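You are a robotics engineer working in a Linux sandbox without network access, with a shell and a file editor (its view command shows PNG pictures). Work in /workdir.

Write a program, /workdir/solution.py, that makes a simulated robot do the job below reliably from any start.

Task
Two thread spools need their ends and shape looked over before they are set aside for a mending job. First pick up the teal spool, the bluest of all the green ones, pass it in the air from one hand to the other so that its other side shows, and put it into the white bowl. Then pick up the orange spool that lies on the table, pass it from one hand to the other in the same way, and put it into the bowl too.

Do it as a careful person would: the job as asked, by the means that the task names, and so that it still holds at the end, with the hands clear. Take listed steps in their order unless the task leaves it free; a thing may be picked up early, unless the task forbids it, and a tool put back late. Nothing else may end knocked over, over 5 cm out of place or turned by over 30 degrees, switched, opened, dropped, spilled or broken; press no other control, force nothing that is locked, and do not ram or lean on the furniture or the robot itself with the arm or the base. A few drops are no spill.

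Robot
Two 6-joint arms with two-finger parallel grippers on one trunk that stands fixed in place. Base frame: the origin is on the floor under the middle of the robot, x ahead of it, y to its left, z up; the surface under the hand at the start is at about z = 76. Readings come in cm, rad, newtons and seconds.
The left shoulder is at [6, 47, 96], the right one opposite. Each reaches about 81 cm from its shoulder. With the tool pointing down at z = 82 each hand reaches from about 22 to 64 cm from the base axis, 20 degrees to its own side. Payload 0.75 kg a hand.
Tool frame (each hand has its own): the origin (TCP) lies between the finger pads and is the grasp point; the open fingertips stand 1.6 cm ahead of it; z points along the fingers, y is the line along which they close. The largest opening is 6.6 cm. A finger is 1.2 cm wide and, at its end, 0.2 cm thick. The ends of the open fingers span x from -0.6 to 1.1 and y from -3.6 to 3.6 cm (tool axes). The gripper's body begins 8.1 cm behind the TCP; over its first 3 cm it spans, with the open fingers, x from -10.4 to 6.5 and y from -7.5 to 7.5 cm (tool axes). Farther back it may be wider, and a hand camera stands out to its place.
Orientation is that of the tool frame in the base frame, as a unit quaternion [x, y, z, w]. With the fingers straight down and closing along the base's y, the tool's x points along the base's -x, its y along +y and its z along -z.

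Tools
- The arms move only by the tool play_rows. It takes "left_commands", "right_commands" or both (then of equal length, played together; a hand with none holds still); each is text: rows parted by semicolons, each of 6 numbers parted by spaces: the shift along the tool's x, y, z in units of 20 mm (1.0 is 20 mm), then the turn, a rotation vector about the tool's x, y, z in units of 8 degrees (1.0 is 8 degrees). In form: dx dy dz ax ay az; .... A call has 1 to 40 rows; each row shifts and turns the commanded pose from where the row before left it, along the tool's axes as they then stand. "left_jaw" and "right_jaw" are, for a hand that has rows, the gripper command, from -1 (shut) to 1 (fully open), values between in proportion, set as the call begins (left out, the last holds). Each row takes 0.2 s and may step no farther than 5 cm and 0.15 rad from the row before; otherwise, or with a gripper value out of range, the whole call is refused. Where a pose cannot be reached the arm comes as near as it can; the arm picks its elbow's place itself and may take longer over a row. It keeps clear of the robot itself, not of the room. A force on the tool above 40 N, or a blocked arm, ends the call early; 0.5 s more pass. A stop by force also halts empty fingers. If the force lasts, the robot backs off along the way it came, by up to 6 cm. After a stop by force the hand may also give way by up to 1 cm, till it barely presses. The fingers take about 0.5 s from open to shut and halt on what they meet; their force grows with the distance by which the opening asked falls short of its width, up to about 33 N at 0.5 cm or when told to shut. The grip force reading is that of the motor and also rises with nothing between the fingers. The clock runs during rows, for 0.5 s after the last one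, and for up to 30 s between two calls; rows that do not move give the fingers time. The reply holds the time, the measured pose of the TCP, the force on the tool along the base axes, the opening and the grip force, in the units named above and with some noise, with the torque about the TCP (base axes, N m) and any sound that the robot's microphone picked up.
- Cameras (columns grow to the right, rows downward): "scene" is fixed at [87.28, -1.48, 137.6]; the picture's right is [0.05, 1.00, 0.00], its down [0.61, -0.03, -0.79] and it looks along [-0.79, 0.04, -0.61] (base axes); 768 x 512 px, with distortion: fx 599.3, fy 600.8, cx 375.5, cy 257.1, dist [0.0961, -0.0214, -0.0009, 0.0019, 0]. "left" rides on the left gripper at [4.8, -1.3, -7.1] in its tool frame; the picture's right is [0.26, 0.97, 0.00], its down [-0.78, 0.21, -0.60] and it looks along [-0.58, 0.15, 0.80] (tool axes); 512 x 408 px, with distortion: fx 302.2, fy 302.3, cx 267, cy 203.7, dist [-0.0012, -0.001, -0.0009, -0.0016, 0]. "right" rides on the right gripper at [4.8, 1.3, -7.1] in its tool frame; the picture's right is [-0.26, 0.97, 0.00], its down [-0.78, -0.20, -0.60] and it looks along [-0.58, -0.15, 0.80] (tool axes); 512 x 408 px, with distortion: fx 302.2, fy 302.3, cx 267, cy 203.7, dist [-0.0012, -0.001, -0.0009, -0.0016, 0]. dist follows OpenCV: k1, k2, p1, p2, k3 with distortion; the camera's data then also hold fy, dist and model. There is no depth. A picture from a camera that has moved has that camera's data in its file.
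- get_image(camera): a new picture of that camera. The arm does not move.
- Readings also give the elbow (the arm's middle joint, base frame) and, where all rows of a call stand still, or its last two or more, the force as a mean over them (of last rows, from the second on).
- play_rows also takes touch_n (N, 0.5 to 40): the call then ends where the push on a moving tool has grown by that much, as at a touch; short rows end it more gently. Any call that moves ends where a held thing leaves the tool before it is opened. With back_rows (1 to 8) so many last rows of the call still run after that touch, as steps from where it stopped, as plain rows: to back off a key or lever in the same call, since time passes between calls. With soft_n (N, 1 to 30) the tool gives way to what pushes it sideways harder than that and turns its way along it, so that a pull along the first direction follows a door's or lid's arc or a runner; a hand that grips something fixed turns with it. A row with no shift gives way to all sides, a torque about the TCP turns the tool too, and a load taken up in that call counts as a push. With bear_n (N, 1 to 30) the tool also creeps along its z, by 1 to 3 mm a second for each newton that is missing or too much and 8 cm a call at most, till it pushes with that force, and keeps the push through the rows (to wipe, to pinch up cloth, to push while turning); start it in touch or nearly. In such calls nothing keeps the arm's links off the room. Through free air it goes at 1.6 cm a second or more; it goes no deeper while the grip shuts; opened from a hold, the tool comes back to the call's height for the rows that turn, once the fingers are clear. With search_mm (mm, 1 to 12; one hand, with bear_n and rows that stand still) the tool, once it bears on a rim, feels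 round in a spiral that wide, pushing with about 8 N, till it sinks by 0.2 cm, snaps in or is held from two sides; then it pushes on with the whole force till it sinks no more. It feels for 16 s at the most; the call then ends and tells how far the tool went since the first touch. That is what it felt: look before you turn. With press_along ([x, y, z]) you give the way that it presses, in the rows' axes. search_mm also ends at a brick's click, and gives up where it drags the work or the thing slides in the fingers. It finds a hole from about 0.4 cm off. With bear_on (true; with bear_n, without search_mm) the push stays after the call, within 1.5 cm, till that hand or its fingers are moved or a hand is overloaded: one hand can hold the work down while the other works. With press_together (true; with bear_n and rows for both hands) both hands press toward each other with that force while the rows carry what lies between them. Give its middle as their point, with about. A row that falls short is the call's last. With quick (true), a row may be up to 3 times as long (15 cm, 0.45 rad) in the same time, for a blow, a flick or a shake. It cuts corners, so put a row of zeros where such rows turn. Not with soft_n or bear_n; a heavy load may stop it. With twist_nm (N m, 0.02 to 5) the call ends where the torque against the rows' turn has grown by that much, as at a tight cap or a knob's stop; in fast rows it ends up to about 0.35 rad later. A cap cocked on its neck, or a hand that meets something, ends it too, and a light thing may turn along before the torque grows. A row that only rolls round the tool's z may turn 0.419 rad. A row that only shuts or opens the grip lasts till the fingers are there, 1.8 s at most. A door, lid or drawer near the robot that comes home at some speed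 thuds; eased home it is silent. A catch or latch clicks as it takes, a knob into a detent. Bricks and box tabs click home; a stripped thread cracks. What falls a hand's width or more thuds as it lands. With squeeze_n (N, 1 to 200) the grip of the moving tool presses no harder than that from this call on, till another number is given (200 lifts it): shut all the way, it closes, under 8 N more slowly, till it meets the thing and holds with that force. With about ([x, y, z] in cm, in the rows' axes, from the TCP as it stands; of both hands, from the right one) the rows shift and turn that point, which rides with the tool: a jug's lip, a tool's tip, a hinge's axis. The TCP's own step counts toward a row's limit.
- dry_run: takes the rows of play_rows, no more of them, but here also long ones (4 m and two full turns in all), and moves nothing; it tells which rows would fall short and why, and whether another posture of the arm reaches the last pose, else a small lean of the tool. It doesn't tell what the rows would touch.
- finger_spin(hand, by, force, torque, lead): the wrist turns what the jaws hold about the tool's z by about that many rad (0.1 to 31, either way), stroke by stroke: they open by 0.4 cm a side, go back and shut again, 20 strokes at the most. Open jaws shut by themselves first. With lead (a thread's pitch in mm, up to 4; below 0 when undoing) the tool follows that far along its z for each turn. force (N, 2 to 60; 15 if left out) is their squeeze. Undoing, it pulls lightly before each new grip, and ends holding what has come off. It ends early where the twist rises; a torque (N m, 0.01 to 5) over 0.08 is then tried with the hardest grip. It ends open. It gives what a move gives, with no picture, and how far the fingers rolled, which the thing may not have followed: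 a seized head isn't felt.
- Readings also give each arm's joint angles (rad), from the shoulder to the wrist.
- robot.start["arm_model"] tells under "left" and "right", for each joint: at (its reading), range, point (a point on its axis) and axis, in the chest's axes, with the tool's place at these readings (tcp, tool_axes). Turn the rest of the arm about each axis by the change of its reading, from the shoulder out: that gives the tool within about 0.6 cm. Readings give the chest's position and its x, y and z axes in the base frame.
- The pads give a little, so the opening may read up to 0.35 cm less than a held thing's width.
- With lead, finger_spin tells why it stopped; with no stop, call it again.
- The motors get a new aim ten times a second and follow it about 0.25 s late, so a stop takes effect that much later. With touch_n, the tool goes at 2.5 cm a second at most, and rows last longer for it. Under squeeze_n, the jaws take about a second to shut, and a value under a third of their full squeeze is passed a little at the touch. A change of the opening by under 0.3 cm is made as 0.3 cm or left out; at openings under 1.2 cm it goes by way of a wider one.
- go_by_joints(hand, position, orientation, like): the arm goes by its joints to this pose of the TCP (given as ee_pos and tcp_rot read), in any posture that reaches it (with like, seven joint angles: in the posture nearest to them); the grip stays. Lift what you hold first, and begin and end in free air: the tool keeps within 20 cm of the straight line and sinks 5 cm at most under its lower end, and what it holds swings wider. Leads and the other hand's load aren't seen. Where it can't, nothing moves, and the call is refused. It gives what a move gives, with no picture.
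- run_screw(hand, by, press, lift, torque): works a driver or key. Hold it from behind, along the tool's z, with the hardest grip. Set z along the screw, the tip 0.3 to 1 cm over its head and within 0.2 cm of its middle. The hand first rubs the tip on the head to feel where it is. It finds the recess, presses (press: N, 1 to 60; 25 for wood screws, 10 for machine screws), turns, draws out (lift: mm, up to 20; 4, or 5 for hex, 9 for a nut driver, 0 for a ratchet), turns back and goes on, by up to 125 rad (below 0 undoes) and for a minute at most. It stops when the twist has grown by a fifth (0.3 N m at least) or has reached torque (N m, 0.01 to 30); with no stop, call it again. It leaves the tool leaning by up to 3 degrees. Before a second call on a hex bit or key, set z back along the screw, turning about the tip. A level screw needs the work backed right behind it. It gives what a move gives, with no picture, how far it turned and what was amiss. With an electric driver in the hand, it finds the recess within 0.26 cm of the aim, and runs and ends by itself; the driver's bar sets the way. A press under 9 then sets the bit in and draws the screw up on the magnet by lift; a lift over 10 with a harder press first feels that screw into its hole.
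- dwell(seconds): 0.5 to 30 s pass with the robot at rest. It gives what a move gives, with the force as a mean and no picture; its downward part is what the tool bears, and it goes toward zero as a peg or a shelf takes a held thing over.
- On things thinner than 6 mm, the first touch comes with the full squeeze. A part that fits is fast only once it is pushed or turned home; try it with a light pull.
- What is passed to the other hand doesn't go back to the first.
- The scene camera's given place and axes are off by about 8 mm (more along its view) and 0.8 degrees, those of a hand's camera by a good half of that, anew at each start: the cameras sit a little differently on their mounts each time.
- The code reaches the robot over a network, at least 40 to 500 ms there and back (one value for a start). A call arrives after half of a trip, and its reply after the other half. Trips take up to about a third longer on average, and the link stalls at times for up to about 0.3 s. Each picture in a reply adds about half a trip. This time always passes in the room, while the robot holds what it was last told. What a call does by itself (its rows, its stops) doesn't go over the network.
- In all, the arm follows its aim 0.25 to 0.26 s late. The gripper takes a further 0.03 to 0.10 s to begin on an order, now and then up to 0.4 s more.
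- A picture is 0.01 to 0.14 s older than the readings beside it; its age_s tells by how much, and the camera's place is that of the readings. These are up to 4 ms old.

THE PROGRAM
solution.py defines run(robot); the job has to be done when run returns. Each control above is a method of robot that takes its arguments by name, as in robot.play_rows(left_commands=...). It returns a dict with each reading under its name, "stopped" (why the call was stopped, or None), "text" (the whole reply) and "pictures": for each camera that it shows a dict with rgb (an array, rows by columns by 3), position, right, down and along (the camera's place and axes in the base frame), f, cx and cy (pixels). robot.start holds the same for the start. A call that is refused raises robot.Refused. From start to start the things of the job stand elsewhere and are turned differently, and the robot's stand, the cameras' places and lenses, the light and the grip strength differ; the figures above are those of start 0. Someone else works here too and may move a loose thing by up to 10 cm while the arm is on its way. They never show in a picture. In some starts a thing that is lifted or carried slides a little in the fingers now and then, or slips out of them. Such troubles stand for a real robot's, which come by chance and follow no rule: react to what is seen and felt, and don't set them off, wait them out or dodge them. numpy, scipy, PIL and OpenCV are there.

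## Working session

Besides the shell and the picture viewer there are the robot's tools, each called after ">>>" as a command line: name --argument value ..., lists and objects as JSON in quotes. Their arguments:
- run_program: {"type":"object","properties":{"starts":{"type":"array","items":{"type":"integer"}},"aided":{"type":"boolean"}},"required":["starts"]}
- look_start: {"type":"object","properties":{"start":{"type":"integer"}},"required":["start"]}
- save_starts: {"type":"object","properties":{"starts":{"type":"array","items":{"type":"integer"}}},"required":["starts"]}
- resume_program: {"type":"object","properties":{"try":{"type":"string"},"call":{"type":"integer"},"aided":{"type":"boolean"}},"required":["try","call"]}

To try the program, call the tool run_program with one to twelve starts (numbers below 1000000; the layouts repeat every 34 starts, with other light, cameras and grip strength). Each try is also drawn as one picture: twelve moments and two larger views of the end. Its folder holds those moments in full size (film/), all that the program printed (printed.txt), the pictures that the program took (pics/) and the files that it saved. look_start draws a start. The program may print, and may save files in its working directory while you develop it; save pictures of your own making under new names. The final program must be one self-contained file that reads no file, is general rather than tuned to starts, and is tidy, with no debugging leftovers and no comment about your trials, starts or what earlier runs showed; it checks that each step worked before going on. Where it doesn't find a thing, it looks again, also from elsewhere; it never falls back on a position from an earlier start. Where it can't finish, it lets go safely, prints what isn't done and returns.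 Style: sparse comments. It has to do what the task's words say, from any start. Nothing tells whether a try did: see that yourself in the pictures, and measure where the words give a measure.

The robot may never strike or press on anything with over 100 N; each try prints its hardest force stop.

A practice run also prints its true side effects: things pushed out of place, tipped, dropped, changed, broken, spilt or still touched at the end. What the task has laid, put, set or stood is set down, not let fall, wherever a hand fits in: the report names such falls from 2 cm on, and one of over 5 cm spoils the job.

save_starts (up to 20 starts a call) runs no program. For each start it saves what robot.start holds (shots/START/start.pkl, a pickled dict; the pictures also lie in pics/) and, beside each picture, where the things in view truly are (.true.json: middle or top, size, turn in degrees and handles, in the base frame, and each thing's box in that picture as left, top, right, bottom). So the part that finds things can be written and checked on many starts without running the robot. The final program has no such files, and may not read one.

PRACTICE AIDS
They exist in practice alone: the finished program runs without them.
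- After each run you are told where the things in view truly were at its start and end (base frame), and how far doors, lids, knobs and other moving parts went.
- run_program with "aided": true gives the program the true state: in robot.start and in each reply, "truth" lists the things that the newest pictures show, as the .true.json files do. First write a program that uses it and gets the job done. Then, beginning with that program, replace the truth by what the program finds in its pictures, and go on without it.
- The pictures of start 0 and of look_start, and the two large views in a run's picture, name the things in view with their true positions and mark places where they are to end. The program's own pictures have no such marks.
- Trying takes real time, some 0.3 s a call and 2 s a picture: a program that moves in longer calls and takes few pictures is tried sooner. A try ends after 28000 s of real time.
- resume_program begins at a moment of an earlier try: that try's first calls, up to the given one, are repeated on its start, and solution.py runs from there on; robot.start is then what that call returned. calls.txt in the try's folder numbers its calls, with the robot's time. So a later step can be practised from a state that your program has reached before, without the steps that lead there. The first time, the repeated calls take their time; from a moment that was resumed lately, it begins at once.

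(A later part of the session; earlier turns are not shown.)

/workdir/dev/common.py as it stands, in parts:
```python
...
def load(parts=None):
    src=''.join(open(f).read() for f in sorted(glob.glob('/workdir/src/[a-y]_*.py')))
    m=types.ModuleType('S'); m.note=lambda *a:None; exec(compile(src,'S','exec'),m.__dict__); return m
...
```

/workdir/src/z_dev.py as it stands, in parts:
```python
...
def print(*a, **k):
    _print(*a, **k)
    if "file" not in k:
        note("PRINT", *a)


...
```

```bash
cd /workdir; grep -v truth runs/012_start9/notes.txt | cut -c1-200 | head -120
```

```text
[1 t=0] bowl score 0.89 share 0.94 scale 1.02
[1 t=0] bowl from afar [32.4   5.86 81.  ]
[2 t=0] search Sight(centre=array([45.77, -8.49, 77.36]), axis=array([ 0.87,  0.49, -0.02]), hue=159.19395446777344)
[2 t=0] plans []
[2 t=0] plans [('right', 0.24)]
[6 t=7] hover right Sight(centre=array([44.86, -8.42, 77.5 ]), axis=array([ 0.85,  0.53, -0.02]), hue=157.6846466064453)
[6 t=7] grip [0. 0. 0.] 0.1499999999999999 cost 0.06
[9 t=11] PRINT teal spool: it isn't where it was
[11 t=14] bowl score 0.61 share 0.95 scale 0.98
[11 t=14] bowl from afar [32.13  5.86 81.  ]
[12 t=14] search None
[14 t=18] search None
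[16 t=21] search None
[18 t=24] search Sight(centre=array([ 50.46, -16.34,  76.32]), axis=array([ 0.09, -0.99, -0.07]), hue=157.55413818359375)
[18 t=24] plans []
[18 t=24] plans [('right', 0.33)]
[22 t=32] hover right Sight(centre=array([ 50.26, -17.48,  77.38]), axis=array([-0.11,  0.99, -0.04]), hue=158.3992462158203)
[22 t=32] grip [0. 0. 0.] 0.1499999999999999 cost 0.02
[25 t=36] station [0.5, 0, -4.2] miss [ 0.21  0.14 -0.19] centre [ 50.12 -17.39  77.59] axis [ 1.   -0.01 -0.02] hue 156
[27 t=38] station [0, 0, 0] miss [-0.11  0.33  1.5 ] centre [ 50.07 -17.32  77.58] axis [ 1. -0.  0.] hue 155
[29 t=40] station [0, 0, 0] miss [0.12 0.67 1.42] centre [ 50.1  -17.33  77.6 ] axis [ 1.   -0.   -0.01] hue 155
[31 t=42] station [0, 0, 0] miss [0.16 0.68 1.43] centre [ 50.1  -17.32  77.59] axis [ 1.   -0.   -0.01] hue 155
[33 t=44] station [0, 0, 0] miss [0.18 0.66 1.44] centre [ 50.12 -17.34  77.59] axis [ 1.   -0.   -0.01] hue 154
[35 t=45] station [0, 0, 0] miss [0.23 0.71 1.43] centre [ 50.12 -17.33  77.58] axis [ 1.    0.   -0.02] hue 155
[35 t=45] PRINT teal spool: the right hand didn't settle at it
[37 t=48] bowl score 0.86 share 0.94 scale 1.02
[37 t=48] bowl from afar [32.4   5.86 81.  ]
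[38 t=48] search None
[40 t=53] search None
[42 t=56] search None
[44 t=59] search Sight(centre=array([ 50.51, -16.45,  76.39]), axis=array([ 0.09, -0.99, -0.06]), hue=157.8036346435547)
[44 t=59] plans []
[44 t=59] plans [('right', 0.33)]
[48 t=67] hover right Sight(centre=array([ 50.21, -17.45,  77.36]), axis=array([-0.11,  0.99, -0.05]), hue=158.69041442871094)
[48 t=67] grip [0. 0. 0.] 0.1499999999999999 cost 0.02
[51 t=70] station [0.5, 0, -4.2] miss [ 0.04  0.08 -0.76] centre [ 50.09 -17.36  77.6 ] axis [ 1.   -0.01  0.  ] hue 155
[53 t=73] station [0, 0, 0] miss [0.04 0.56 1.45] centre [ 50.1  -17.33  77.59] axis [ 1.   -0.01 -0.  ] hue 154
[55 t=74] station [0, 0, 0] miss [0.13 0.67 1.41] centre [ 50.1  -17.34  77.58] axis [ 1.    0.   -0.01] hue 155
[57 t=76] station [0, 0, 0] miss [0.16 0.65 1.43] centre [ 50.1  -17.34  77.57] axis [ 1.    0.   -0.01] hue 155
[59 t=78] station [0, 0, 0] miss [0.19 0.58 1.43] centre [ 50.1  -17.34  77.59] axis [ 1.    0.01 -0.02] hue 154
[61 t=80] station [0, 0, 0] miss [0.22 0.53 1.44] centre [ 50.11 -17.32  77.58] axis [ 1.   -0.   -0.01] hue 154
[61 t=80] PRINT teal spool: the right hand didn't settle at it
[63 t=82] bowl score 0.83 share 0.94 scale 1.02
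[63 t=82] bowl from afar [32.4   5.86 81.  ]
[64 t=82] search None
[66 t=87] search None
[68 t=90] search None
[70 t=93] search Sight(centre=array([ 50.4 , -16.24,  76.44]), axis=array([ 0.09, -0.99, -0.07]), hue=157.59756469726562)
[70 t=93] plans []
[70 t=93] plans [('right', 0.33)]
[74 t=101] hover right Sight(centre=array([ 50.18, -17.47,  77.38]), axis=array([-0.11,  0.99, -0.04]), hue=158.53948974609375)
[74 t=101] grip [0. 0. 0.] 0.1499999999999999 cost 0.02
[77 t=104] station [0.5, 0, -4.2] miss [ 0.1  -0.12 -0.97] centre [ 50.09 -17.36  77.61] axis [ 1.   -0.01 -0.  ] hue 155
[79 t=107] station [0, 0, 0] miss [-0.01  0.4   1.46] centre [ 50.1  -17.34  77.61] axis [ 1.   -0.01 -0.  ] hue 155
[81 t=108] station [0, 0, 0] miss [0.19 0.71 1.39] centre [ 50.12 -17.32  77.59] axis [ 1.   -0.   -0.01] hue 154
[83 t=110] station [0, 0, 0] miss [0.19 0.68 1.41] centre [ 50.11 -17.31  77.6 ] axis [ 1.    0.   -0.01] hue 155
[85 t=112] station [0, 0, 0] miss [0.18 0.64 1.42] centre [ 50.1  -17.31  77.59] axis [ 1.    0.01 -0.01] hue 155
[87 t=114] station [0, 0, 0] miss [0.21 0.57 1.43] centre [ 50.11 -17.34  77.59] axis [ 1.   -0.   -0.01] hue 154
[87 t=114] PRINT teal spool: the right hand didn't settle at it
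[89 t=116] bowl score 0.86 share 0.94 scale 1.02
[89 t=116] bowl from afar [32.4   5.86 81.  ]
[90 t=116] search None
[92 t=121] search None
[94 t=124] search None
[96 t=127] search Sight(centre=array([ 50.53, -16.54,  76.27]), axis=array([ 0.09, -0.99, -0.06]), hue=157.6804656982422)
[96 t=127] plans []
[96 t=127] plans [('right', 0.33)]
[100 t=135] hover right Sight(centre=array([ 50.19, -17.49,  77.45]), axis=array([-0.11,  0.99, -0.04]), hue=158.61309814453125)
[100 t=135] grip [0. 0. 0.] 0.1499999999999999 cost 0.02
[103 t=138] station [0.5, 0, -4.2] miss [-0.   -0.07 -0.76] centre [ 50.07 -17.39  77.62] axis [ 1.   -0.02 -0.  ] hue 155
[105 t=141] station [0, 0, 0] miss [0.06 0.49 1.43] centre [ 50.06 -17.33  77.62] axis [ 1.    0.   -0.01] hue 155
[107 t=142] station [0, 0, 0] miss [0.2  0.62 1.38] centre [ 50.11 -17.31  77.62] axis [ 1.   -0.01 -0.01] hue 154
[109 t=144] station [0, 0, 0] miss [0.22 0.67 1.43] centre [ 50.09 -17.32  77.57] axis [ 1. -0.  0.] hue 155
[111 t=146] station [0, 0, 0] miss [0.32 0.77 1.35] centre [ 50.12 -17.35  77.58] axis [ 1.    0.   -0.01] hue 155
[113 t=148] station [0, 0, 0] miss [0.31 0.73 1.37] centre [ 50.11 -17.35  77.57] axis [ 1.    0.01 -0.02] hue 154
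[113 t=148] PRINT teal spool: the right hand didn't settle at it
[115 t=150] bowl score 0.84 share 0.96 scale 1.00
[115 t=150] bowl from afar [32.4   5.86 81.  ]
[116 t=150] search None
[118 t=155] search Sight(centre=array([ 51.06, -17.52,  77.61]), axis=array([ 0.03, -1.  , -0.04]), hue=161.5333251953125)
[118 t=155] plans []
[118 t=155] plans [('right', 0.32)]
[121 t=160] hover right Sight(centre=array([ 49.97, -17.5 ,  77.27]), axis=array([-0.11,  0.99, -0.03]), hue=158.26577758789062)
[121 t=160] grip [0. 0. 0.] 0.1499999999999999 cost 0.02
[124 t=164] station [0.5, 0, -4.2] miss [-0.1  -0.29 -1.13] centre [ 49.94 -17.37  77.62] axis [ 1.   -0.01 -0.  ] hue 155
[126 t=166] station [0, 0, 0] miss [0.05 0.14 0.52] centre [ 49.89 -17.31  77.64] axis [ 1.   -0.   -0.01] hue 155
[128 t=168] station [0, 0, 0] miss [0.18 0.34 0.48] centre [ 49.89 -17.3   77.62] axis [ 1.   -0.   -0.01] hue 155
[130 t=169] station [0, 0, 0] miss [0.15 0.31 0.48] centre [ 49.89 -17.3   77.63] axis [ 1.    0.01 -0.01] hue 154
[132 t=171] station [0, 0, 0] miss [0.15 0.29 0.47] centre [ 49.9  -17.3   77.61] axis [ 1.    0.01 -0.01] hue 155
[135 t=179] in hand right [-1.06  0.02  0.82] [ 0.99  0.05 -0.14] 3.68
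[137 t=185] in hand right [-0.98  0.15  0.52] [ 1.   -0.01 -0.04] 3.65
[140 t=192] standoff Sight(centre=array([40.62, -1.17, 92.5 ]), axis=array([ 1.  ,  0.08, -0.04]), hue=157.09596252441406)
[142 t=196] station [0.6, 0, -4.5] miss [0.76 0.18 0.23] centre [40.9  -1.35 92.67] axis [ 0.99  0.   -0.1 ] hue 157
[144 t=197] station [0.6, 0, -4.5] miss [ 0.35  0.05 -0.29] centre [40.94 -1.31 92.64] axis [ 0.99  0.01 -0.16] hue 156
[146 t=200] station [0, 0, 0] miss [0.08 0.14 0.13] centre [41.06 -1.42 92.77] axis [ 0.99  0.   -0.15] hue 156
[147 t=201] SOUND heard: thud
[147 t=201] both 3.65 3.39
[151 t=209] in hand left [-0.85 -0.03  0.57] [ 0.99  0.01 -0.14] 3.39
[153 t=218] in hand left [-0.91 -0.01  0.63] [ 0.99  0.   -0.17] 3.39
[153 t=218] bowl score 0.38 share 0.55 scale 0.96
[153 t=218] bowl seen [31.69  6.35 80.4 ]
[155 t=221] in hand left [-0.89 -0.03  0.61] [ 0.99  0.01 -0.17] 3.39
[155 t=221] bowl score 0.29 share 0.32 scale 0.98
[155 t=221] bowl seen [30.98  5.95 80.81]
[155 t=221] release at [-0.    1.05 -2.18] x [-0.98  0.   -0.17] z [ 0.17  0.14 -0.98]
[158 t=226] lower 1.0 [ 0.07 -0.23  0.14]
[159 t=228] lower 0.5 [ 0.05 -0.06  0.04]
[160 t=229] lower 0.0 [ 0.06 -0.06  0.06]
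[161 t=229] bowl score 0.33 share 0.47 scale 0.95
[161 t=229] bowl seen [30.88  5.88 80.79]
[165 t=233] came free by 0.146 4.19
[169 t=238] bowl score 0.63 share 0.90 scale 0.98
[169 t=238] bowl seen [31.5   6.04 80.71]
[169 t=238] in bowl teal spool (array([-0.15,  0.63, -2.31]), array([ 1.  , -0.06,  0.01]), 156)
[170 t=238] bowl score 0.80 share 1.00 scale 0.96
[170 t=238] bowl from afar [32.81  6.   81.  ]
[171 t=238] search Sight(centre=array([45.76,  5.57, 76.73]), axis=array([ 0.87,  0.5 , -0.02]), hue=26.150772094726562)
[171 t=238] plans []
[171 t=238] plans [('left', 1.7), ('right', 1.85)]
[174 t=242] hover left Sight(centre=array([44.97,  5.98, 76.85]), axis=array([0.87, 0.49, 0.01]), hue=25.687753677368164)
```

View /workdir/runs/012_start9/film.png

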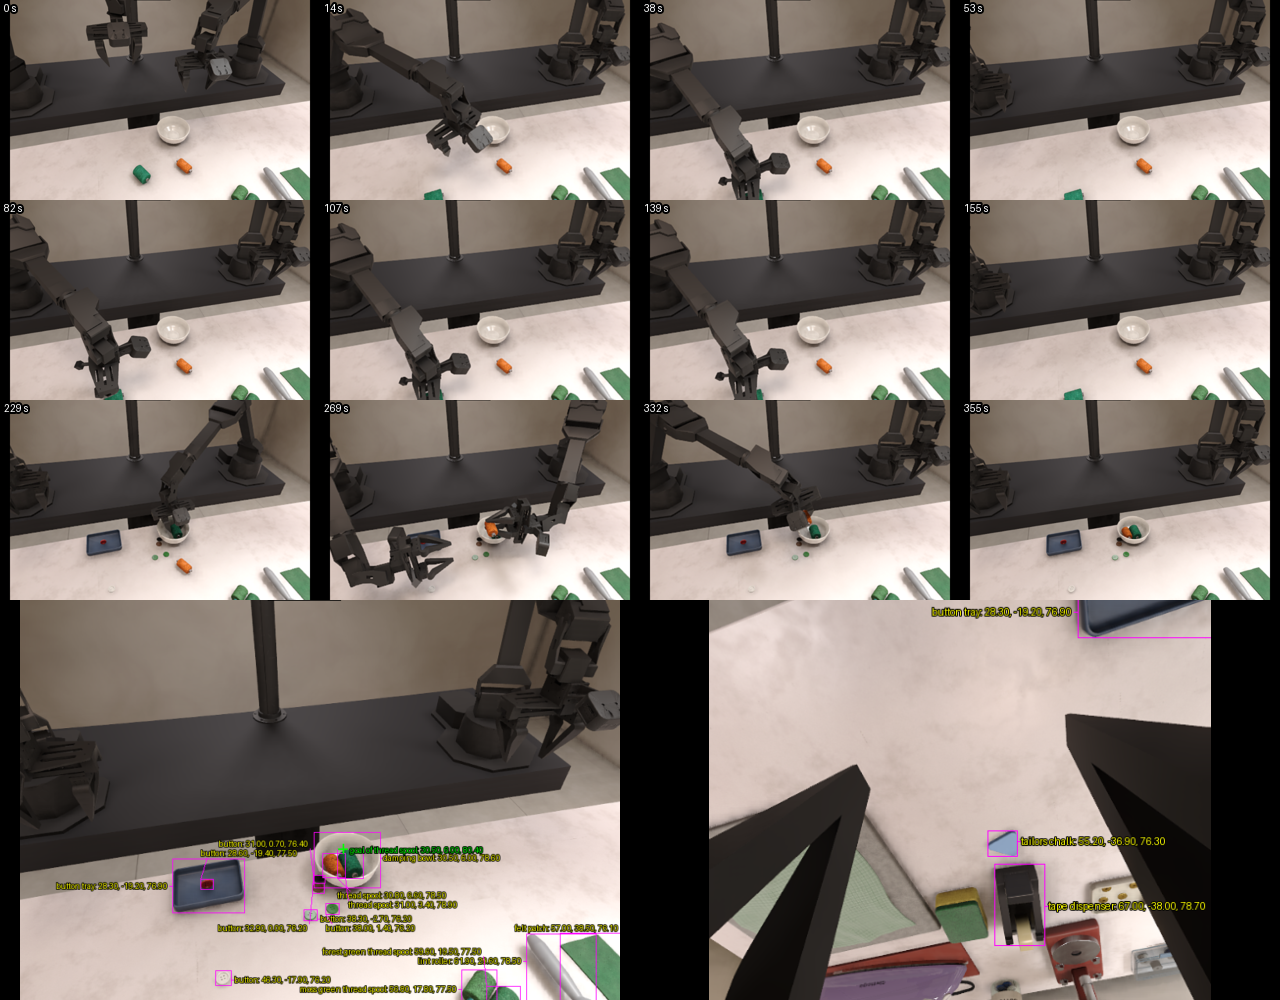

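```bash
cd /workdir/dev; cat t_pics.py; python3 t_pics.py 012_start9:22,25,27,121,126,135; grep -v truth ../runs/012_start9/notes.txt | cut -c1-200 | tail -n +121
```

```text
from common import *
ims=[]
for spec in sys.argv[1:]:
    run,idx=spec.split(':'); idx=[int(x) for x in idx.split(',')]
    for i,c,v,tp,last,r in runviews(run):
        if i in idx:
            im=cv2.resize(np.clip(255*(bgr(v)/255.)**0.7,0,255).astype(np.uint8),(400,319),interpolation=cv2.INTER_AREA)
            cv2.putText(im,f'{run} {i} {c}',(4,16),0,0.5,(0,255,255),2); ims.append(im)
while len(ims)%4: ims.append(ims[0]*0)
cv2.imwrite('m.png',np.vstack([np.hstack(ims[i:i+4]) for i in range(0,len(ims),4)]))
[174 t=242] grip [0. 0. 0.] 0.47 cost 0.44
[177 t=248] station [0.5, 0, -4.2] miss [ 0.26 -0.17 -0.42] centre [44.73  5.75 77.  ] axis [ 1.    0.   -0.02] hue 23
[179 t=251] station [0, 0, 0] miss [ 0.32 -0.23 -0.15] centre [44.61  5.63 77.  ] axis [1.   0.01 0.02] hue 20
[181 t=253] station [0, 0, 0] miss [0.02 0.2  0.  ] centre [44.6   5.61 77.  ] axis [ 1. -0.  0.] hue 20
[184 t=256] in hand left [-1.13  0.07  0.35] [ 1.   -0.04  0.  ] 2.66
[186 t=262] in hand left [-1.11  0.09  0.45] [ 1.   -0.01  0.06] 2.66
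[189 t=269] standoff Sight(centre=array([41.59,  1.09, 92.87]), axis=array([ 0.98, -0.2 , -0.05]), hue=21.360353469848633)
[191 t=272] station [0.6, 0, -4.5] miss [ 0.1  -0.65  0.39] centre [41.52  1.49 93.32] axis [ 0.99  0.   -0.13] hue 21
[193 t=275] station [0, 0, 0] miss [ 0.18 -0.51  0.2 ] centre [41.67  1.5  93.5 ] axis [ 1.   -0.03 -0.07] hue 20
[195 t=276] station [0, 0, 0] miss [ 0.13 -0.06 -0.04] centre [41.74  1.42 93.48] axis [ 0.99 -0.02 -0.17] hue 20
[196 t=282] both 2.62 4.03
[196 t=282] PRINT orange spool: it isn't in the right hand
[199 t=285] bowl score 0.31 share 0.49 scale 1.02
[202 t=296] bowl score 0.81 share 1.00 scale 0.96
[202 t=296] bowl from afar [32.81  6.   81.  ]
[203 t=296] in hand left [-1.09  0.03  0.28] [ 1.    0.   -0.06] 2.56
[205 t=301] in hand left [-1.06  0.02  0.25] [ 1.    0.   -0.07] 2.53
[208 t=309] standoff Sight(centre=array([41.41,  0.61, 92.19]), axis=array([ 0.97, -0.23, -0.01]), hue=21.255474090576172)
[210 t=312] station [0.6, 0, -4.5] miss [ 0.02 -0.48  0.43] centre [41.33  1.01 92.51] axis [ 0.99  0.01 -0.15] hue 21
[212 t=315] station [0, 0, 0] miss [ 0.21 -0.14  0.07] centre [41.48  1.02 92.64] axis [ 1.   -0.02 -0.09] hue 20
[213 t=316] both 2.53 2.72
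[217 t=325] in hand right [-0.68  0.03  0.5 ] [ 1.   -0.03 -0.06] 2.72
[219 t=332] in hand right [-0.71  0.01  0.57] [ 1.   -0.03 -0.05] 2.72
[219 t=332] bowl score 0.34 share 0.40 scale 0.96
[219 t=332] bowl seen [30.65  5.79 80.3 ]
[219 t=332] in bowl teal spool (array([ 0.12,  0.76, -2.42]), array([ 1.  , -0.01,  0.06]), 157)
[221 t=335] in hand right [-0.7   0.01  0.56] [ 1.   -0.03 -0.05] 2.72
[221 t=335] bowl score 0.31 share 0.37 scale 0.92
[221 t=335] bowl seen [30.49  6.34 80.13]
[221 t=335] in bowl teal spool None
[221 t=335] release at [ 0.45 -1.2  -0.45] x [-1.  0.  0.] z [ 0.    0.41 -0.91]
[224 t=340] lower 1.0 [0.28 0.07 0.19]
[225 t=341] lower 0.5 [0.35 0.15 0.65]
[227 t=343] bowl score 0.32 share 0.44 scale 0.91
[227 t=343] bowl seen [31.04  6.46 80.31]
[231 t=347] came free by 0.250 3.52
[235 t=351] bowl score 0.72 share 0.97 scale 0.96
[235 t=351] bowl seen [30.84  6.33 80.4 ]
[235 t=351] in bowl teal spool (array([ 0.08,  0.55, -2.42]), array([ 0.99,  0.14, -0.04]), 156)
[235 t=351] in bowl orange spool (array([ 0.41, -2.66, -1.92]), array([0.99, 0.12, 0.02]), 23)
[236 t=355] END
```

View /workdir/dev/m.png

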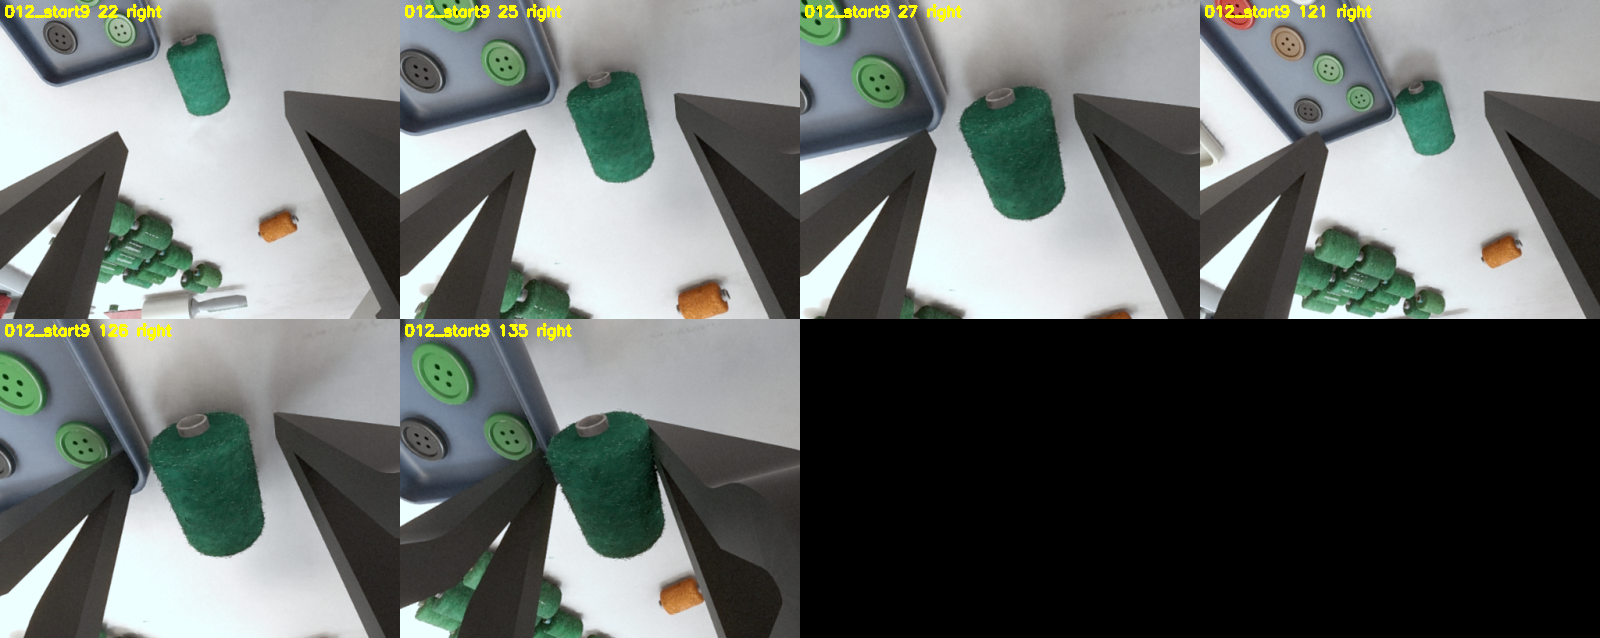

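```bash
cd /workdir/dev; python3 t_pics.py 012_start9:186,189,191,193,195,203,210,212; for s in 2 8 10 18 26; do echo == $s; grep -v truth ../runs/012_start$s/notes.txt | grep -E 'PRINT|lower|came free|release at|both|in hand|SOUND|STOP' | cut -c1-130; done
```

```text
== 2
[21 t=33] in hand right [-1.14  0.09  0.06] [ 1.   -0.06  0.01] 3.3
[23 t=38] in hand right [-1.11  0.1   0.14] [ 1.   -0.07  0.06] 3.3
[33 t=56] both 3.24 3.45
[37 t=65] in hand left [-0.8   0.01  0.67] [ 0.99 -0.01 -0.12] 3.45
[39 t=75] in hand left [-0.87  0.02  0.76] [ 0.99 -0.01 -0.13] 3.45
[41 t=79] in hand left [-0.87  0.02  0.76] [ 0.99 -0.01 -0.12] 3.45
[41 t=79] release at [ 0.75  0.75 -2.09] x [-0.7   0.7  -0.17] z [ 0.22 -0.02 -0.98]
[44 t=85] lower 1.0 [0.12 0.02 0.03]
[45 t=87] lower 0.5 [ 0.03  0.2  -0.13]
[46 t=88] lower 0.0 [ 0.18 -0.03  0.23]
[51 t=93] came free by 0.112 4.14
[69 t=120] in hand right [-0.78 -0.02  0.96] [ 0.95 -0.01 -0.32] 2.76
[71 t=126] in hand right [-0.72 -0.01  0.97] [ 0.95 -0.01 -0.32] 2.76
[81 t=144] both 2.73 2.76
[85 t=153] in hand left [-1.32 -0.01  0.74] [ 1.    0.   -0.09] 2.76
[88 t=168] in hand left [-1.17 -0.07  0.47] [ 0.98 -0.04 -0.2 ] 2.76
[90 t=176] in hand left [-1.36 -0.01  0.81] [ 1.   -0.   -0.08] 2.76
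[90 t=176] release at [-1.95 -0.3  -0.86] x [-0.71  0.71  0.  ] z [-0.19 -0.19 -0.96]
[93 t=182] lower 1.0 [-0.06  0.02 -0.04]
[94 t=184] lower 0.5 [-0.15 -0.04  0.15]
[95 t=186] lower 0.0 [-0.29 -0.21  0.32]
[100 t=190] came free by 0.135 3.45
== 8
[14 t=18] in hand right [-1.08 -0.01  0.22] [ 1.   -0.01  0.03] 3.33
[16 t=23] in hand right [-1.02  0.03  0.18] [ 1.   -0.01 -0.03] 3.33
[28 t=43] both 3.33 3.39
[32 t=51] in hand left [-0.8  -0.02  0.48] [ 0.99  0.01 -0.17] 3.39
[34 t=59] in hand left [-0.88 -0.01  0.56] [ 0.98  0.02 -0.19] 3.39
[36 t=63] in hand left [-0.89  0.    0.63] [ 0.99  0.02 -0.15] 3.39
[36 t=63] release at [-0.6   0.9  -2.12] x [-0.85 -0.49 -0.17] z [ 0.08  0.21 -0.98]
[39 t=68] lower 1.0 [ 0.   -0.01 -0.04]
[40 t=70] lower 0.5 [ 0.04 -0.01 -0.1 ]
[41 t=71] lower 0.0 [0.08 0.06 0.11]
[46 t=76] came free by 0.121 4.09
[64 t=103] in hand right [-0.68 -0.01  1.02] [ 0.86  0.   -0.51] 2.73
[66 t=109] in hand right [-0.65 -0.    1.05] [ 0.87 -0.   -0.5 ] 2.73
[78 t=129] both 2.73 2.69
[82 t=137] in hand left [-1.29 -0.02  0.53] [ 0.99  0.03 -0.13] 2.69
[84 t=144] in hand left [-1.31 -0.02  0.59] [ 0.99  0.02 -0.14] 2.69
[86 t=147] in hand left [-1.32 -0.01  0.6 ] [ 0.99  0.02 -0.12] 2.69
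[86 t=147] release at [ 1.65 -2.1  -0.64] x [-0.81 -0.47  0.34] z [-0.22 -0.29 -0.93]
[89 t=152] lower 1.0 [0.07 0.07 0.03]
[90 t=154] lower 0.5 [ 0.09  0.05 -0.09]
[91 t=155] lower 0.0 [-0.05 -0.13 -0.05]
[96 t=159] came free by 0.126 3.5
== 10
[14 t=20] in hand right [-1.51 -0.06  0.18] [0.99 0.04 0.11] 3.26
[16 t=25] in hand right [-1.46 -0.05  0.07] [1.   0.02 0.  ] 3.26
[24 t=41] both 3.25 3.42
[28 t=50] in hand left [-0.94 -0.01  0.6 ] [ 0.99  0.01 -0.1 ] 3.42
[30 t=58] in hand left [-0.98 -0.    0.65] [ 0.99  0.   -0.13] 3.42
[32 t=62] in hand left [-0.99  0.    0.65] [ 0.99  0.01 -0.12] 3.42
[32 t=62] release at [-0.    1.05 -2.  ] x [-1.  0.  0.] z [ 0.  0. -1.]
[35 t=68] lower 1.0 [ 0.11  0.09 -0.01]
[36 t=69] lower 0.5 [ 0.23 -0.16  0.08]
[37 t=71] lower 0.0 [ 0.24 -0.14  0.17]
[42 t=77] came free by 0.150 4.13
[60 t=105] in hand right [-1.18 -0.03  0.85] [ 0.95  0.03 -0.32] 2.69
[62 t=110] in hand right [-1.13 -0.02  0.86] [ 0.94  0.03 -0.33] 2.7
[70 t=127] both 2.7 2.58
[74 t=135] in hand left [-1.2  -0.01  0.23] [ 0.99  0.01 -0.11] 2.58
[76 t=143] in hand left [-1.21 -0.    0.27] [ 0.99  0.01 -0.11] 2.58
[78 t=147] in hand left [-1.2  -0.01  0.25] [ 0.99  0.   -0.12] 2.58
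[78 t=147] release at [-1.35 -1.05  0.03] x [-1.  0.  0.] z [ 0.  0. -1.]
[81 t=153] lower 1.0 [-0.1   0.03  0.05]
[82 t=155] lower 0.5 [-0.06  0.03 -0.01]
[83 t=156] lower 0.0 [-0.09 -0.01  0.19]
[88 t=162] came free by 0.166 3.57
== 18
[14 t=20] in hand right [-1.05 -0.07  0.02] [1.   0.02 0.06] 3.26
[16 t=25] in hand right [-1.03 -0.07  0.03] [1.   0.02 0.04] 3.26
[24 t=39] both 3.24 3.41
[28 t=47] in hand left [-0.99 -0.04  0.44] [ 0.99  0.01 -0.12] 3.41
[30 t=56] in hand left [-1.1   0.02  0.31] [ 0.99  0.   -0.17] 3.34
[32 t=60] in hand left [-1.12  0.02  0.36] [ 0.99  0.01 -0.16] 3.29
[32 t=60] release at [ 0.45  0.3  -2.11] x [-0.85  0.49 -0.17] z [ 0.15 -0.09 -0.98]
[35 t=66] lower 1.0 [ 0.3  -0.33  0.44]
[41 t=74] came free by 0.151 4.2
[61 t=103] in hand right [-0.84 -0.03  0.63] [ 0.98  0.01 -0.18] 2.69
[63 t=108] in hand right [-0.78 -0.01  0.44] [ 0.97  0.01 -0.24] 2.66
[71 t=122] both 2.66 2.76
[75 t=130] in hand left [-1.39 -0.01  0.75] [ 1.    0.01 -0.09] 2.76
[78 t=145] in hand left [-1.42  0.01  0.78] [ 1.    0.01 -0.07] 2.76
[80 t=148] in hand left [-1.41  0.    0.78] [ 1.    0.01 -0.07] 2.76
[80 t=148] release at [ 1.05  2.25 -0.51] x [ 0.81 -0.47  0.34] z [ 0.22 -0.29 -0.93]
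[83 t=153] lower 1.0 [ 0.02 -0.12  0.01]
[84 t=155] lower 0.5 [ 0.19 -0.03  0.12]
[85 t=156] lower 0.0 [0.21 0.04 0.43]
[91 t=162] came free by 0.130 3.55
== 26
[9 t=14] PRINT teal spool: it isn't where it was
[27 t=42] in hand right [-1.18 -0.02  0.12] [ 1.   -0.   -0.03] 3.24
[29 t=48] in hand right [-1.2  -0.    0.22] [ 1.   -0.02 -0.01] 3.24
[41 t=72] both 3.24 3.38
[45 t=81] in hand left [-0.79 -0.    0.47] [ 0.99 -0.   -0.13] 3.38
[47 t=90] in hand left [-0.86  0.02  0.52] [ 0.98 -0.   -0.18] 3.38
[49 t=94] in hand left [-0.85  0.02  0.54] [ 0.99 -0.   -0.17] 3.38
[49 t=94] release at [ 0.    1.05 -2.18] x [-0.98  0.   -0.17] z [ 0.17  0.14 -0.98]
[52 t=102] lower 1.0 [ 0.01  0.26 -0.08]
[53 t=103] lower 0.5 [ 0.07  0.13 -0.01]
[54 t=105] lower 0.0 [0.01 0.01 0.13]
[59 t=111] came free by 0.145 4.16
[76 t=140] in hand left [-1.31 -0.01  0.32] [1.   0.04 0.01] 2.59
[78 t=146] in hand left [-1.23 -0.03  0.22] [ 1.    0.03 -0.05] 2.59
[86 t=164] both 2.57 2.75
[90 t=173] in hand right [-0.99 -0.    0.57] [ 1.    0.01 -0.06] 2.75
[93 t=188] in hand right [-0.99 -0.    0.59] [ 1.    0.01 -0.07] 2.75
[95 t=197] in hand right [-0.91  0.1   0.33] [ 0.98  0.06 -0.19] 2.75
[95 t=197] release at [ 0.9  -1.5  -0.09] x [-1.  0.  0.] z [ 0.    0.41 -0.91]
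[98 t=206] lower 1.0 [0.17 0.19 0.51]
[104 t=217] came free by 0.261 3.54
```

View /workdir/dev/m.png

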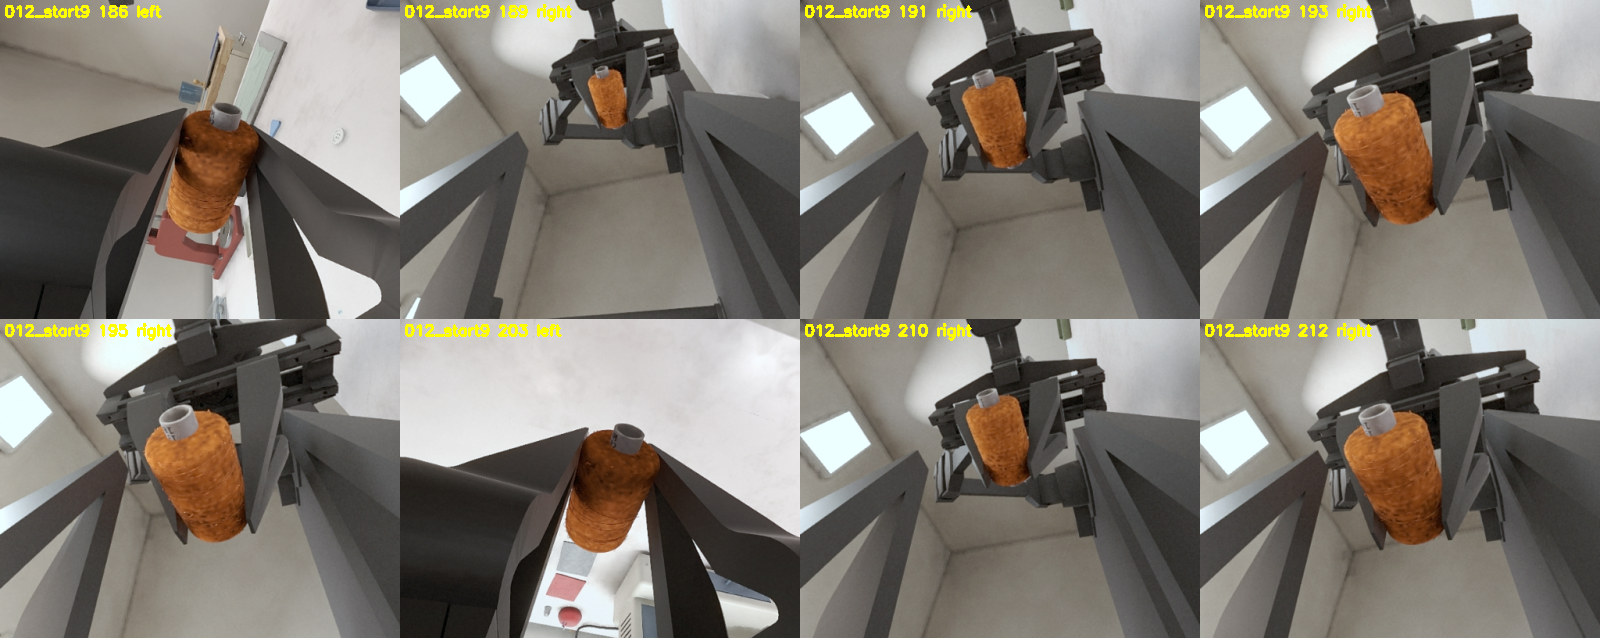

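```bash
cd /workdir/dev; cat t_log.py; cat common.py; python3 t_log.py 012_start9 192 203; python3 t_log.py 012_start9 211 215; grep -n -A1 -E '^\[(195|196|199|203|212|213) ' ../runs/012_start9/notes.txt | grep truth | cut -c1-200
```

```text
from common import *
run=sys.argv[1]; a=int(sys.argv[2]); b=int(sys.argv[3])
L=pickle.load(open(f'/workdir/runs/{run}/log.pkl','rb'))
for i in range(a,min(b+1,len(L))):
    r=L[i]
    if r.get('_call')=='get_image': print(i,'pic',r['_args']); continue
    A=r.get('_args',{}); h='left' if any('left' in k or v=='left' for k,v in A.items() if True) else 'right'
    print(i,r.get('_call'),h,'rows',A.get(h+'_commands','').count(';')+1,'t',r['time_s'],r[h+'_ee_pos'],'q',r[h+'_joint angles'],'F',r[h+'_wrist_force'],'op',r[h+'_opening'],(r['stopped'] or '')[:60])
import sys, pickle, json, glob, time, types, os
import numpy as np, cv2
np.set_printoptions(precision=2,suppress=True,linewidth=170)
def load(parts=None):
    src=''.join(open(f).read() for f in sorted(glob.glob('/workdir/src/[a-y]_*.py')))
    m=types.ModuleType('S'); m.note=lambda *a:None; exec(compile(src,'S','exec'),m.__dict__); return m
S=load()
def start(s): return pickle.load(open(f'/workdir/shots/{s}/start.pkl','rb'))
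def truth(s):
    T=json.load(open(f'/workdir/shots/{s}/pics/000_scene.true.json'))['things']
    sp=sorted([t for t in T if t['name']=='thread spool'],key=lambda t:-t['size'][0])
    return np.array(sp[0]['centre']),np.array(sp[1]['centre']),np.array([t for t in T if 'bowl' in t['name']][0]['centre'])
def toolpose(d,h): return np.array(d[h+'_ee_pos']),S.Rotation.from_quat(d[h+'_tcp_rot']).as_matrix()
def mount(d,h):
    p,R=toolpose(d,h); pic=d['pictures'][h]; c,C=S.camera_pose(pic)
    v=S.View(pic,S.white_point(pic['rgb']),(R.T@(c-p),R.T@C))
    return S.fit_mount(v,3.3)
def yaw(a): return (np.degrees(np.arctan2(a[1],a[0]))+60)%180-60
def runviews(run):
    L=pickle.load(open(f'/workdir/runs/{run}/log.pkl','rb')); d=L[0]
    mt={h:mount(d,h) for h in ('left','right')}; W={c:S.white_point(p['rgb']) for c,p in d['pictures'].items()}
    out=[]; last=d
    for i,r in enumerate(L):
        if 'left_ee_pos' in r: last=r
        for c,pic in r['pictures'].items():
            if c=='scene': pose=S.camera_pose(pic); tp=None
            else:
                tp=p,R=toolpose(last,c); pose=(p+R@mt[c][0],R@mt[c][1])
            out.append((i,c,S.View(pic,W[c],pose),tp,last,r))
    return out
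def draw_spool(im,v,sp,c,a,col=(0,255,255)):
    h=cv2.convexHull(v.project(S.spool_points(sp,c,a)).astype(np.float32)); cv2.polylines(im,[(h*16).astype(np.int32)],True,col,1,cv2.LINE_AA,4)
def bgr(v): return np.clip(v.rgb[:,:,::-1],0,255).astype(np.uint8).copy()
192 play_rows right rows 8 t 274.6 [42.26, 0.9, 92.97] q [0.653, 0.744, 0.0, 1.611, 2.063, 1.138, 2.309] F [-13.6, -11.8, 5.6] op 6.59 
193 pic {'camera': 'right'}
194 play_rows right rows 4 t 276.1 [42.41, 1.05, 93.4] q [0.628, 0.782, 0.0, 1.503, 1.918, 1.196, 2.4] F [-15.9, -10.1, 5.7] op 6.59 
195 pic {'camera': 'right'}
196 play_rows right rows 1 t 281.8 [42.39, 1.07, 93.06] q [0.628, 0.789, 0.0, 1.499, 1.913, 1.197, 2.398] F [-7.8, -5.1, 3.6] op 4.03 
197 play_rows right rows 1 t 283.1 [42.39, 1.08, 93.07] q [0.628, 0.789, 0.0, 1.497, 1.913, 1.197, 2.398] F [-10.9, -6.1, 4.6] op 4.06 
198 play_rows right rows 9 t 285.4 [43.37, -6.75, 93.14] q [0.473, 0.714, 0.0, 1.667, 1.829, 1.337, 2.337] F [15.2, 9.3, -9.6] op 3.84 
199 pic {'camera': 'scene'}
200 play_rows left rows 18 t 289.9 [30.74, 36.01, 98.44] q [0.407, -0.267, 0.0, 2.112, 0.016, 1.279, 0.398] F [11.4, -4.3, 3.7] op 2.56 
201 play_rows right rows 30 t 296.5 [31.07, -36.09, 98.37] q [0.405, -0.265, 0.0, 2.112, 0.007, 1.265, 0.407] F [13.3, 5.0, 3.8] op 3.84 
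202 pic {'camera': 'scene'}
203 pic {'camera': 'left'}
211 play_rows right rows 9 t 314.9 [42.12, 0.5, 92.5] q [0.66, 0.73, 0.0, 1.663, 2.121, 1.121, 2.22] F [-13.1, -10.9, 5.7] op 6.59 
212 pic {'camera': 'right'}
213 play_rows right rows 1 t 316.5 [42.2, 0.53, 92.53] q [0.66, 0.73, 0.0, 1.66, 2.122, 1.121, 2.22] F [-12.0, -11.0, 6.1] op 2.72 
214 play_rows left rows 1 t 317.9 [40.4, -0.11, 92.49] q [0.649, 0.728, 0.0, 1.658, 2.011, 1.183, -0.89] F [-0.6, 0.6, 0.6] op 6.59 
215 play_rows left rows 9 t 320.3 [40.94, 7.82, 92.04] q [0.487, 0.658, 0.0, 1.836, 1.902, 1.318, -0.946] F [12.0, -8.6, -9.8] op 6.59 
215:[195 t=276]    truth right [('thread', [30.7, 6.6, 78.5]), ('dampin', [30.5, 5.9, 78.6]), ('thread', [42.7, 0.8, 94.2])]
219:[199 t=285]    truth scene [('thread', [30.7, 6.6, 78.5]), ('dampin', [30.5, 5.9, 78.6]), ('thread', [42.6, 0.7, 94.5])]
221-[202 t=296]    truth scene [('thread', [30.7, 6.6, 78.5]), ('dampin', [30.5, 5.9, 78.6]), ('thread', [31.6, 35.9, 98.3])]
224:[203 t=296]    truth left [('thread', [30.7, 6.6, 78.5]), ('dampin', [30.5, 5.9, 78.6]), ('thread', [31.6, 35.9, 98.3])]
226-[205 t=301]    truth left [('thread', [30.7, 6.6, 78.5]), ('dampin', [30.5, 5.9, 78.6]), ('thread', [42.5, 0.5, 93.4])]
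232:[212 t=315]    truth right [('thread', [30.7, 6.6, 78.5]), ('dampin', [30.5, 5.9, 78.6]), ('thread', [42.5, 0.4, 93.3])]
235-[217 t=325]    truth right [('thread', [30.7, 6.6, 78.5]), ('dampin', [30.5, 5.9, 78.6]), ('thread', [42.6, 0.5, 93.1])]
```

```bash
cd /workdir/dev; cat > t_txt.py <<'E'
from common import *
L=pickle.load(open(f'/workdir/runs/{sys.argv[1]}/log.pkl','rb'))
for i in sys.argv[2:]:
    r=L[int(i)]; print(i,r.get('_args'),r['text'][:1500]); print()
E
python3 t_txt.py 012_start9 196 | cut -c1-400; sed -n 190,200p ../runs/012_start9/calls.txt | cut -c1-200; ls ../runs/012_start9/film | head -30
```

```text
196 {'right_commands': '0 0 0 0 0 0', 'right_jaw': -1.0} time_s: 281.8
left_ee_pos: [40.54, 0.5, 93.81]
left_tcp_rot: [-0.034, -0.706, 0.707, 0.031]
left_wrist_force: [4.1, -1.9, -3.7]
left_mean force: [4.22, -2.39, -4.33]
left_torque: [0.23, 0.09, -0.18]
left_opening: 2.62
left_gripper_force: 33.6
left_joint angles: [0.632, 0.703, 0.0, 1.656, 1.972, 1.203, -0.869]
left_elbow: [25.29, 32.9, 115.0]
right_ee_pos: [42.39, 1.07, 93.06]
right_tcp_rot: [0.708, 0.032, -0.058, -0.703]
right_wrist_force: [-7.8, -5.1, 3.6]
right_mean force: [-9.96, -6.71, 3.92]
right_torque: [-0.64, -0.01, -0.16]
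right_opening: 4.03
right_gripper_force: 32.8
right_joint angles: [0.628, 0.789, 0.0, 1.499, 1.913, 1.197, 2.398]
right_elbow: [26.6, -32.0, 112.92]
right joints allow a turn about the tool's z of: [0.524, -5.411]
chest position: [-0.01, -0.01, 96.01]
chest axes: [[1.0, 0.0, 0.0], [0.0, 1.0, 0.0], [0.0, 0.0, 1.0]]

190 272.3 s play_rows
191 272.3 s get_image
192 274.6 s play_rows
193 274.6 s get_image
194 276.1 s play_rows
195 276.1 s get_image
196 281.8 s play_rows
197 283.1 s play_rows
198 285.4 s play_rows
199 285.5 s get_image
200 289.9 s play_rows
00_0s.png
01_14s.png
02_38s.png
03_53s.png
04_82s.png
05_107s.png
06_139s.png
07_155s.png
08_229s.png
09_269s.png
10_332s.png
11_355s.png
```

```bash
cd /workdir/dev; for s in 2 8 9 10 18 26; do echo == $s; grep -E -A3 'release at|lower' ../runs/012_start$s/notes.txt | grep -E 'truth|release at|lower' | cut -c1-170; done; python3 t_log.py 012_start18 33 36;  python3 t_log.py 012_start26 96 99
```

```text
== 2
[41 t=79] release at [ 0.75  0.75 -2.09] x [-0.7   0.7  -0.17] z [ 0.22 -0.02 -0.98]
[44 t=85] lower 1.0 [0.12 0.02 0.03]
[45 t=87] lower 0.5 [ 0.03  0.2  -0.13]
[46 t=88] lower 0.0 [ 0.18 -0.03  0.23]
[47 t=88]    truth left [('thread', [30.8, -3.3, 78.9]), ('dampin', [29.4, -4.0, 78.6]), ('thread', [44.5, 0.5, 77.4])]
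[90 t=176] release at [-1.95 -0.3  -0.86] x [-0.71  0.71  0.  ] z [-0.19 -0.19 -0.96]
[93 t=182] lower 1.0 [-0.06  0.02 -0.04]
[94 t=184] lower 0.5 [-0.15 -0.04  0.15]
[95 t=186] lower 0.0 [-0.29 -0.21  0.32]
[96 t=186]    truth left [('thread', [30.2, -3.9, 78.5]), ('dampin', [29.6, -4.0, 78.6]), ('thread', [27.5, -4.3, 80.9])]
== 8
[36 t=63] release at [-0.6   0.9  -2.12] x [-0.85 -0.49 -0.17] z [ 0.08  0.21 -0.98]
[39 t=68] lower 1.0 [ 0.   -0.01 -0.04]
[40 t=70] lower 0.5 [ 0.04 -0.01 -0.1 ]
[41 t=71] lower 0.0 [0.08 0.06 0.11]
[42 t=71]    truth left [('thread', [29.3, 10.2, 78.9]), ('dampin', [29.7, 9.1, 78.6]), ('thread', [44.5, 5.5, 77.4])]
[86 t=147] release at [ 1.65 -2.1  -0.64] x [-0.81 -0.47  0.34] z [-0.22 -0.29 -0.93]
[89 t=152] lower 1.0 [0.07 0.07 0.03]
[90 t=154] lower 0.5 [ 0.09  0.05 -0.09]
[91 t=155] lower 0.0 [-0.05 -0.13 -0.05]
[92 t=155]    truth left [('thread', [29.3, 10.0, 78.5]), ('dampin', [29.7, 9.1, 78.6]), ('thread', [31.9, 7.1, 80.4])]
== 9
[155 t=221] release at [-0.    1.05 -2.18] x [-0.98  0.   -0.17] z [ 0.17  0.14 -0.98]
[158 t=226] lower 1.0 [ 0.07 -0.23  0.14]
[159 t=228] lower 0.5 [ 0.05 -0.06  0.04]
[160 t=229] lower 0.0 [ 0.06 -0.06  0.06]
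[161 t=229]    truth left [('thread', [30.8, 7.0, 78.9]), ('dampin', [30.5, 5.9, 78.6]), ('thread', [44.5, 5.5, 77.4])]
[221 t=335] release at [ 0.45 -1.2  -0.45] x [-1.  0.  0.] z [ 0.    0.41 -0.91]
[224 t=340] lower 1.0 [0.28 0.07 0.19]
[225 t=341] lower 0.5 [0.35 0.15 0.65]
[227 t=343]    truth right [('thread', [30.8, 6.5, 78.5]), ('dampin', [30.5, 6.0, 78.6]), ('thread', [31.5, 4.9, 81.2])]
== 10
[32 t=62] release at [-0.    1.05 -2.  ] x [-1.  0.  0.] z [ 0.  0. -1.]
[35 t=68] lower 1.0 [ 0.11  0.09 -0.01]
[36 t=69] lower 0.5 [ 0.23 -0.16  0.08]
[37 t=71] lower 0.0 [ 0.24 -0.14  0.17]
[38 t=71]    truth left [('thread', [30.5, 1.7, 79.2]), ('dampin', [30.3, 0.9, 78.6]), ('thread', [44.5, 0.5, 77.4])]
[78 t=147] release at [-1.35 -1.05  0.03] x [-1.  0.  0.] z [ 0.  0. -1.]
[81 t=153] lower 1.0 [-0.1   0.03  0.05]
[82 t=155] lower 0.5 [-0.06  0.03 -0.01]
[83 t=156] lower 0.0 [-0.09 -0.01  0.19]
[84 t=156]    truth left [('thread', [30.4, 1.5, 78.5]), ('dampin', [30.3, 0.9, 78.6]), ('thread', [28.5, -0.2, 81.2])]
== 18
[32 t=60] release at [ 0.45  0.3  -2.11] x [-0.85  0.49 -0.17] z [ 0.15 -0.09 -0.98]
[35 t=66] lower 1.0 [ 0.3  -0.33  0.44]
[37 t=69]    truth left [('thread', [32.8, -7.1, 80.5]), ('dampin', [32.3, -7.1, 78.6]), ('thread', [44.5, -4.5, 77.4])]
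[80 t=148] release at [ 1.05  2.25 -0.51] x [ 0.81 -0.47  0.34] z [ 0.22 -0.29 -0.93]
[83 t=153] lower 1.0 [ 0.02 -0.12  0.01]
[84 t=155] lower 0.5 [ 0.19 -0.03  0.12]
[85 t=156] lower 0.0 [0.21 0.04 0.43]
[87 t=158]    truth left [('thread', [32.8, -6.6, 78.6]), ('dampin', [32.3, -7.1, 78.6]), ('thread', [33.3, -4.5, 81.2])]
== 26
[49 t=94] release at [ 0.    1.05 -2.18] x [-0.98  0.   -0.17] z [ 0.17  0.14 -0.98]
[52 t=102] lower 1.0 [ 0.01  0.26 -0.08]
[53 t=103] lower 0.5 [ 0.07  0.13 -0.01]
[54 t=105] lower 0.0 [0.01 0.01 0.13]
[55 t=105]    truth left [('thread', [36.8, 11.0, 78.8]), ('dampin', [36.6, 9.5, 78.6]), ('thread', [49.5, 10.5, 77.4])]
[95 t=197] release at [ 0.9  -1.5  -0.09] x [-1.  0.  0.] z [ 0.    0.41 -0.91]
[98 t=206] lower 1.0 [0.17 0.19 0.51]
[100 t=209]    truth right [('thread', [36.9, 10.8, 78.5]), ('dampin', [36.5, 10.5, 78.6]), ('thread', [37.9, 8.6, 80.9])]
33 play_rows left rows 4 t 61.6 [31.14, -6.48, 84.64] q [1.164, 0.883, 0.0, 0.894, -0.106, 1.229, 0.667] F [0.9, -2.3, 5.1] op 3.29 
34 play_rows left rows 7 t 63.9 [31.4, -6.33, 80.72] q [1.164, 0.929, 0.0, 0.942, -0.12, 1.133, 0.688] F [-0.9, 2.3, 5.0] op 3.29 
35 play_rows left rows 9 t 66.3 [31.53, -6.85, 80.68] q [1.162, 0.935, 0.0, 0.929, -0.117, 1.121, 0.682] F [-3.7, 8.1, 4.0] op 3.29 
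36 play_rows left rows 11 t 69.1 [31.4, -6.72, 80.8] q [1.162, 0.951, 0.0, 0.892, -0.11, 1.169, 0.672] F [1.6, -3.8, 5.3] op 3.29 
96 play_rows right rows 16 t 202.3 [37.16, 8.07, 84.25] q [0.984, 0.904, 0.0, 0.915, 0.279, 0.984, 0.867] F [3.1, 4.9, 5.5] op 2.75 
97 play_rows right rows 6 t 204.4 [37.27, 8.18, 82.17] q [0.983, 0.937, 0.0, 0.925, 0.286, 0.944, 0.855] F [0.9, 2.3, 5.7] op 2.75 
98 play_rows right rows 4 t 206.2 [37.37, 8.25, 82.08] q [0.981, 0.937, 0.0, 0.93, 0.295, 0.93, 0.845] F [9.9, 14.0, 11.4] op 2.75 
99 play_rows right rows 9 t 209.2 [37.28, 8.02, 81.9] q [0.984, 0.941, 0.0, 0.922, 0.272, 0.949, 0.866] F [-1.2, -3.6, 4.4] op 2.75 
```

```bash
cd /workdir/dev; python3 t_pics.py 012_start18:32,36,86 012_start26:95,99,102 012_start10:84 012_start9:227
```

```text
(no output)
```

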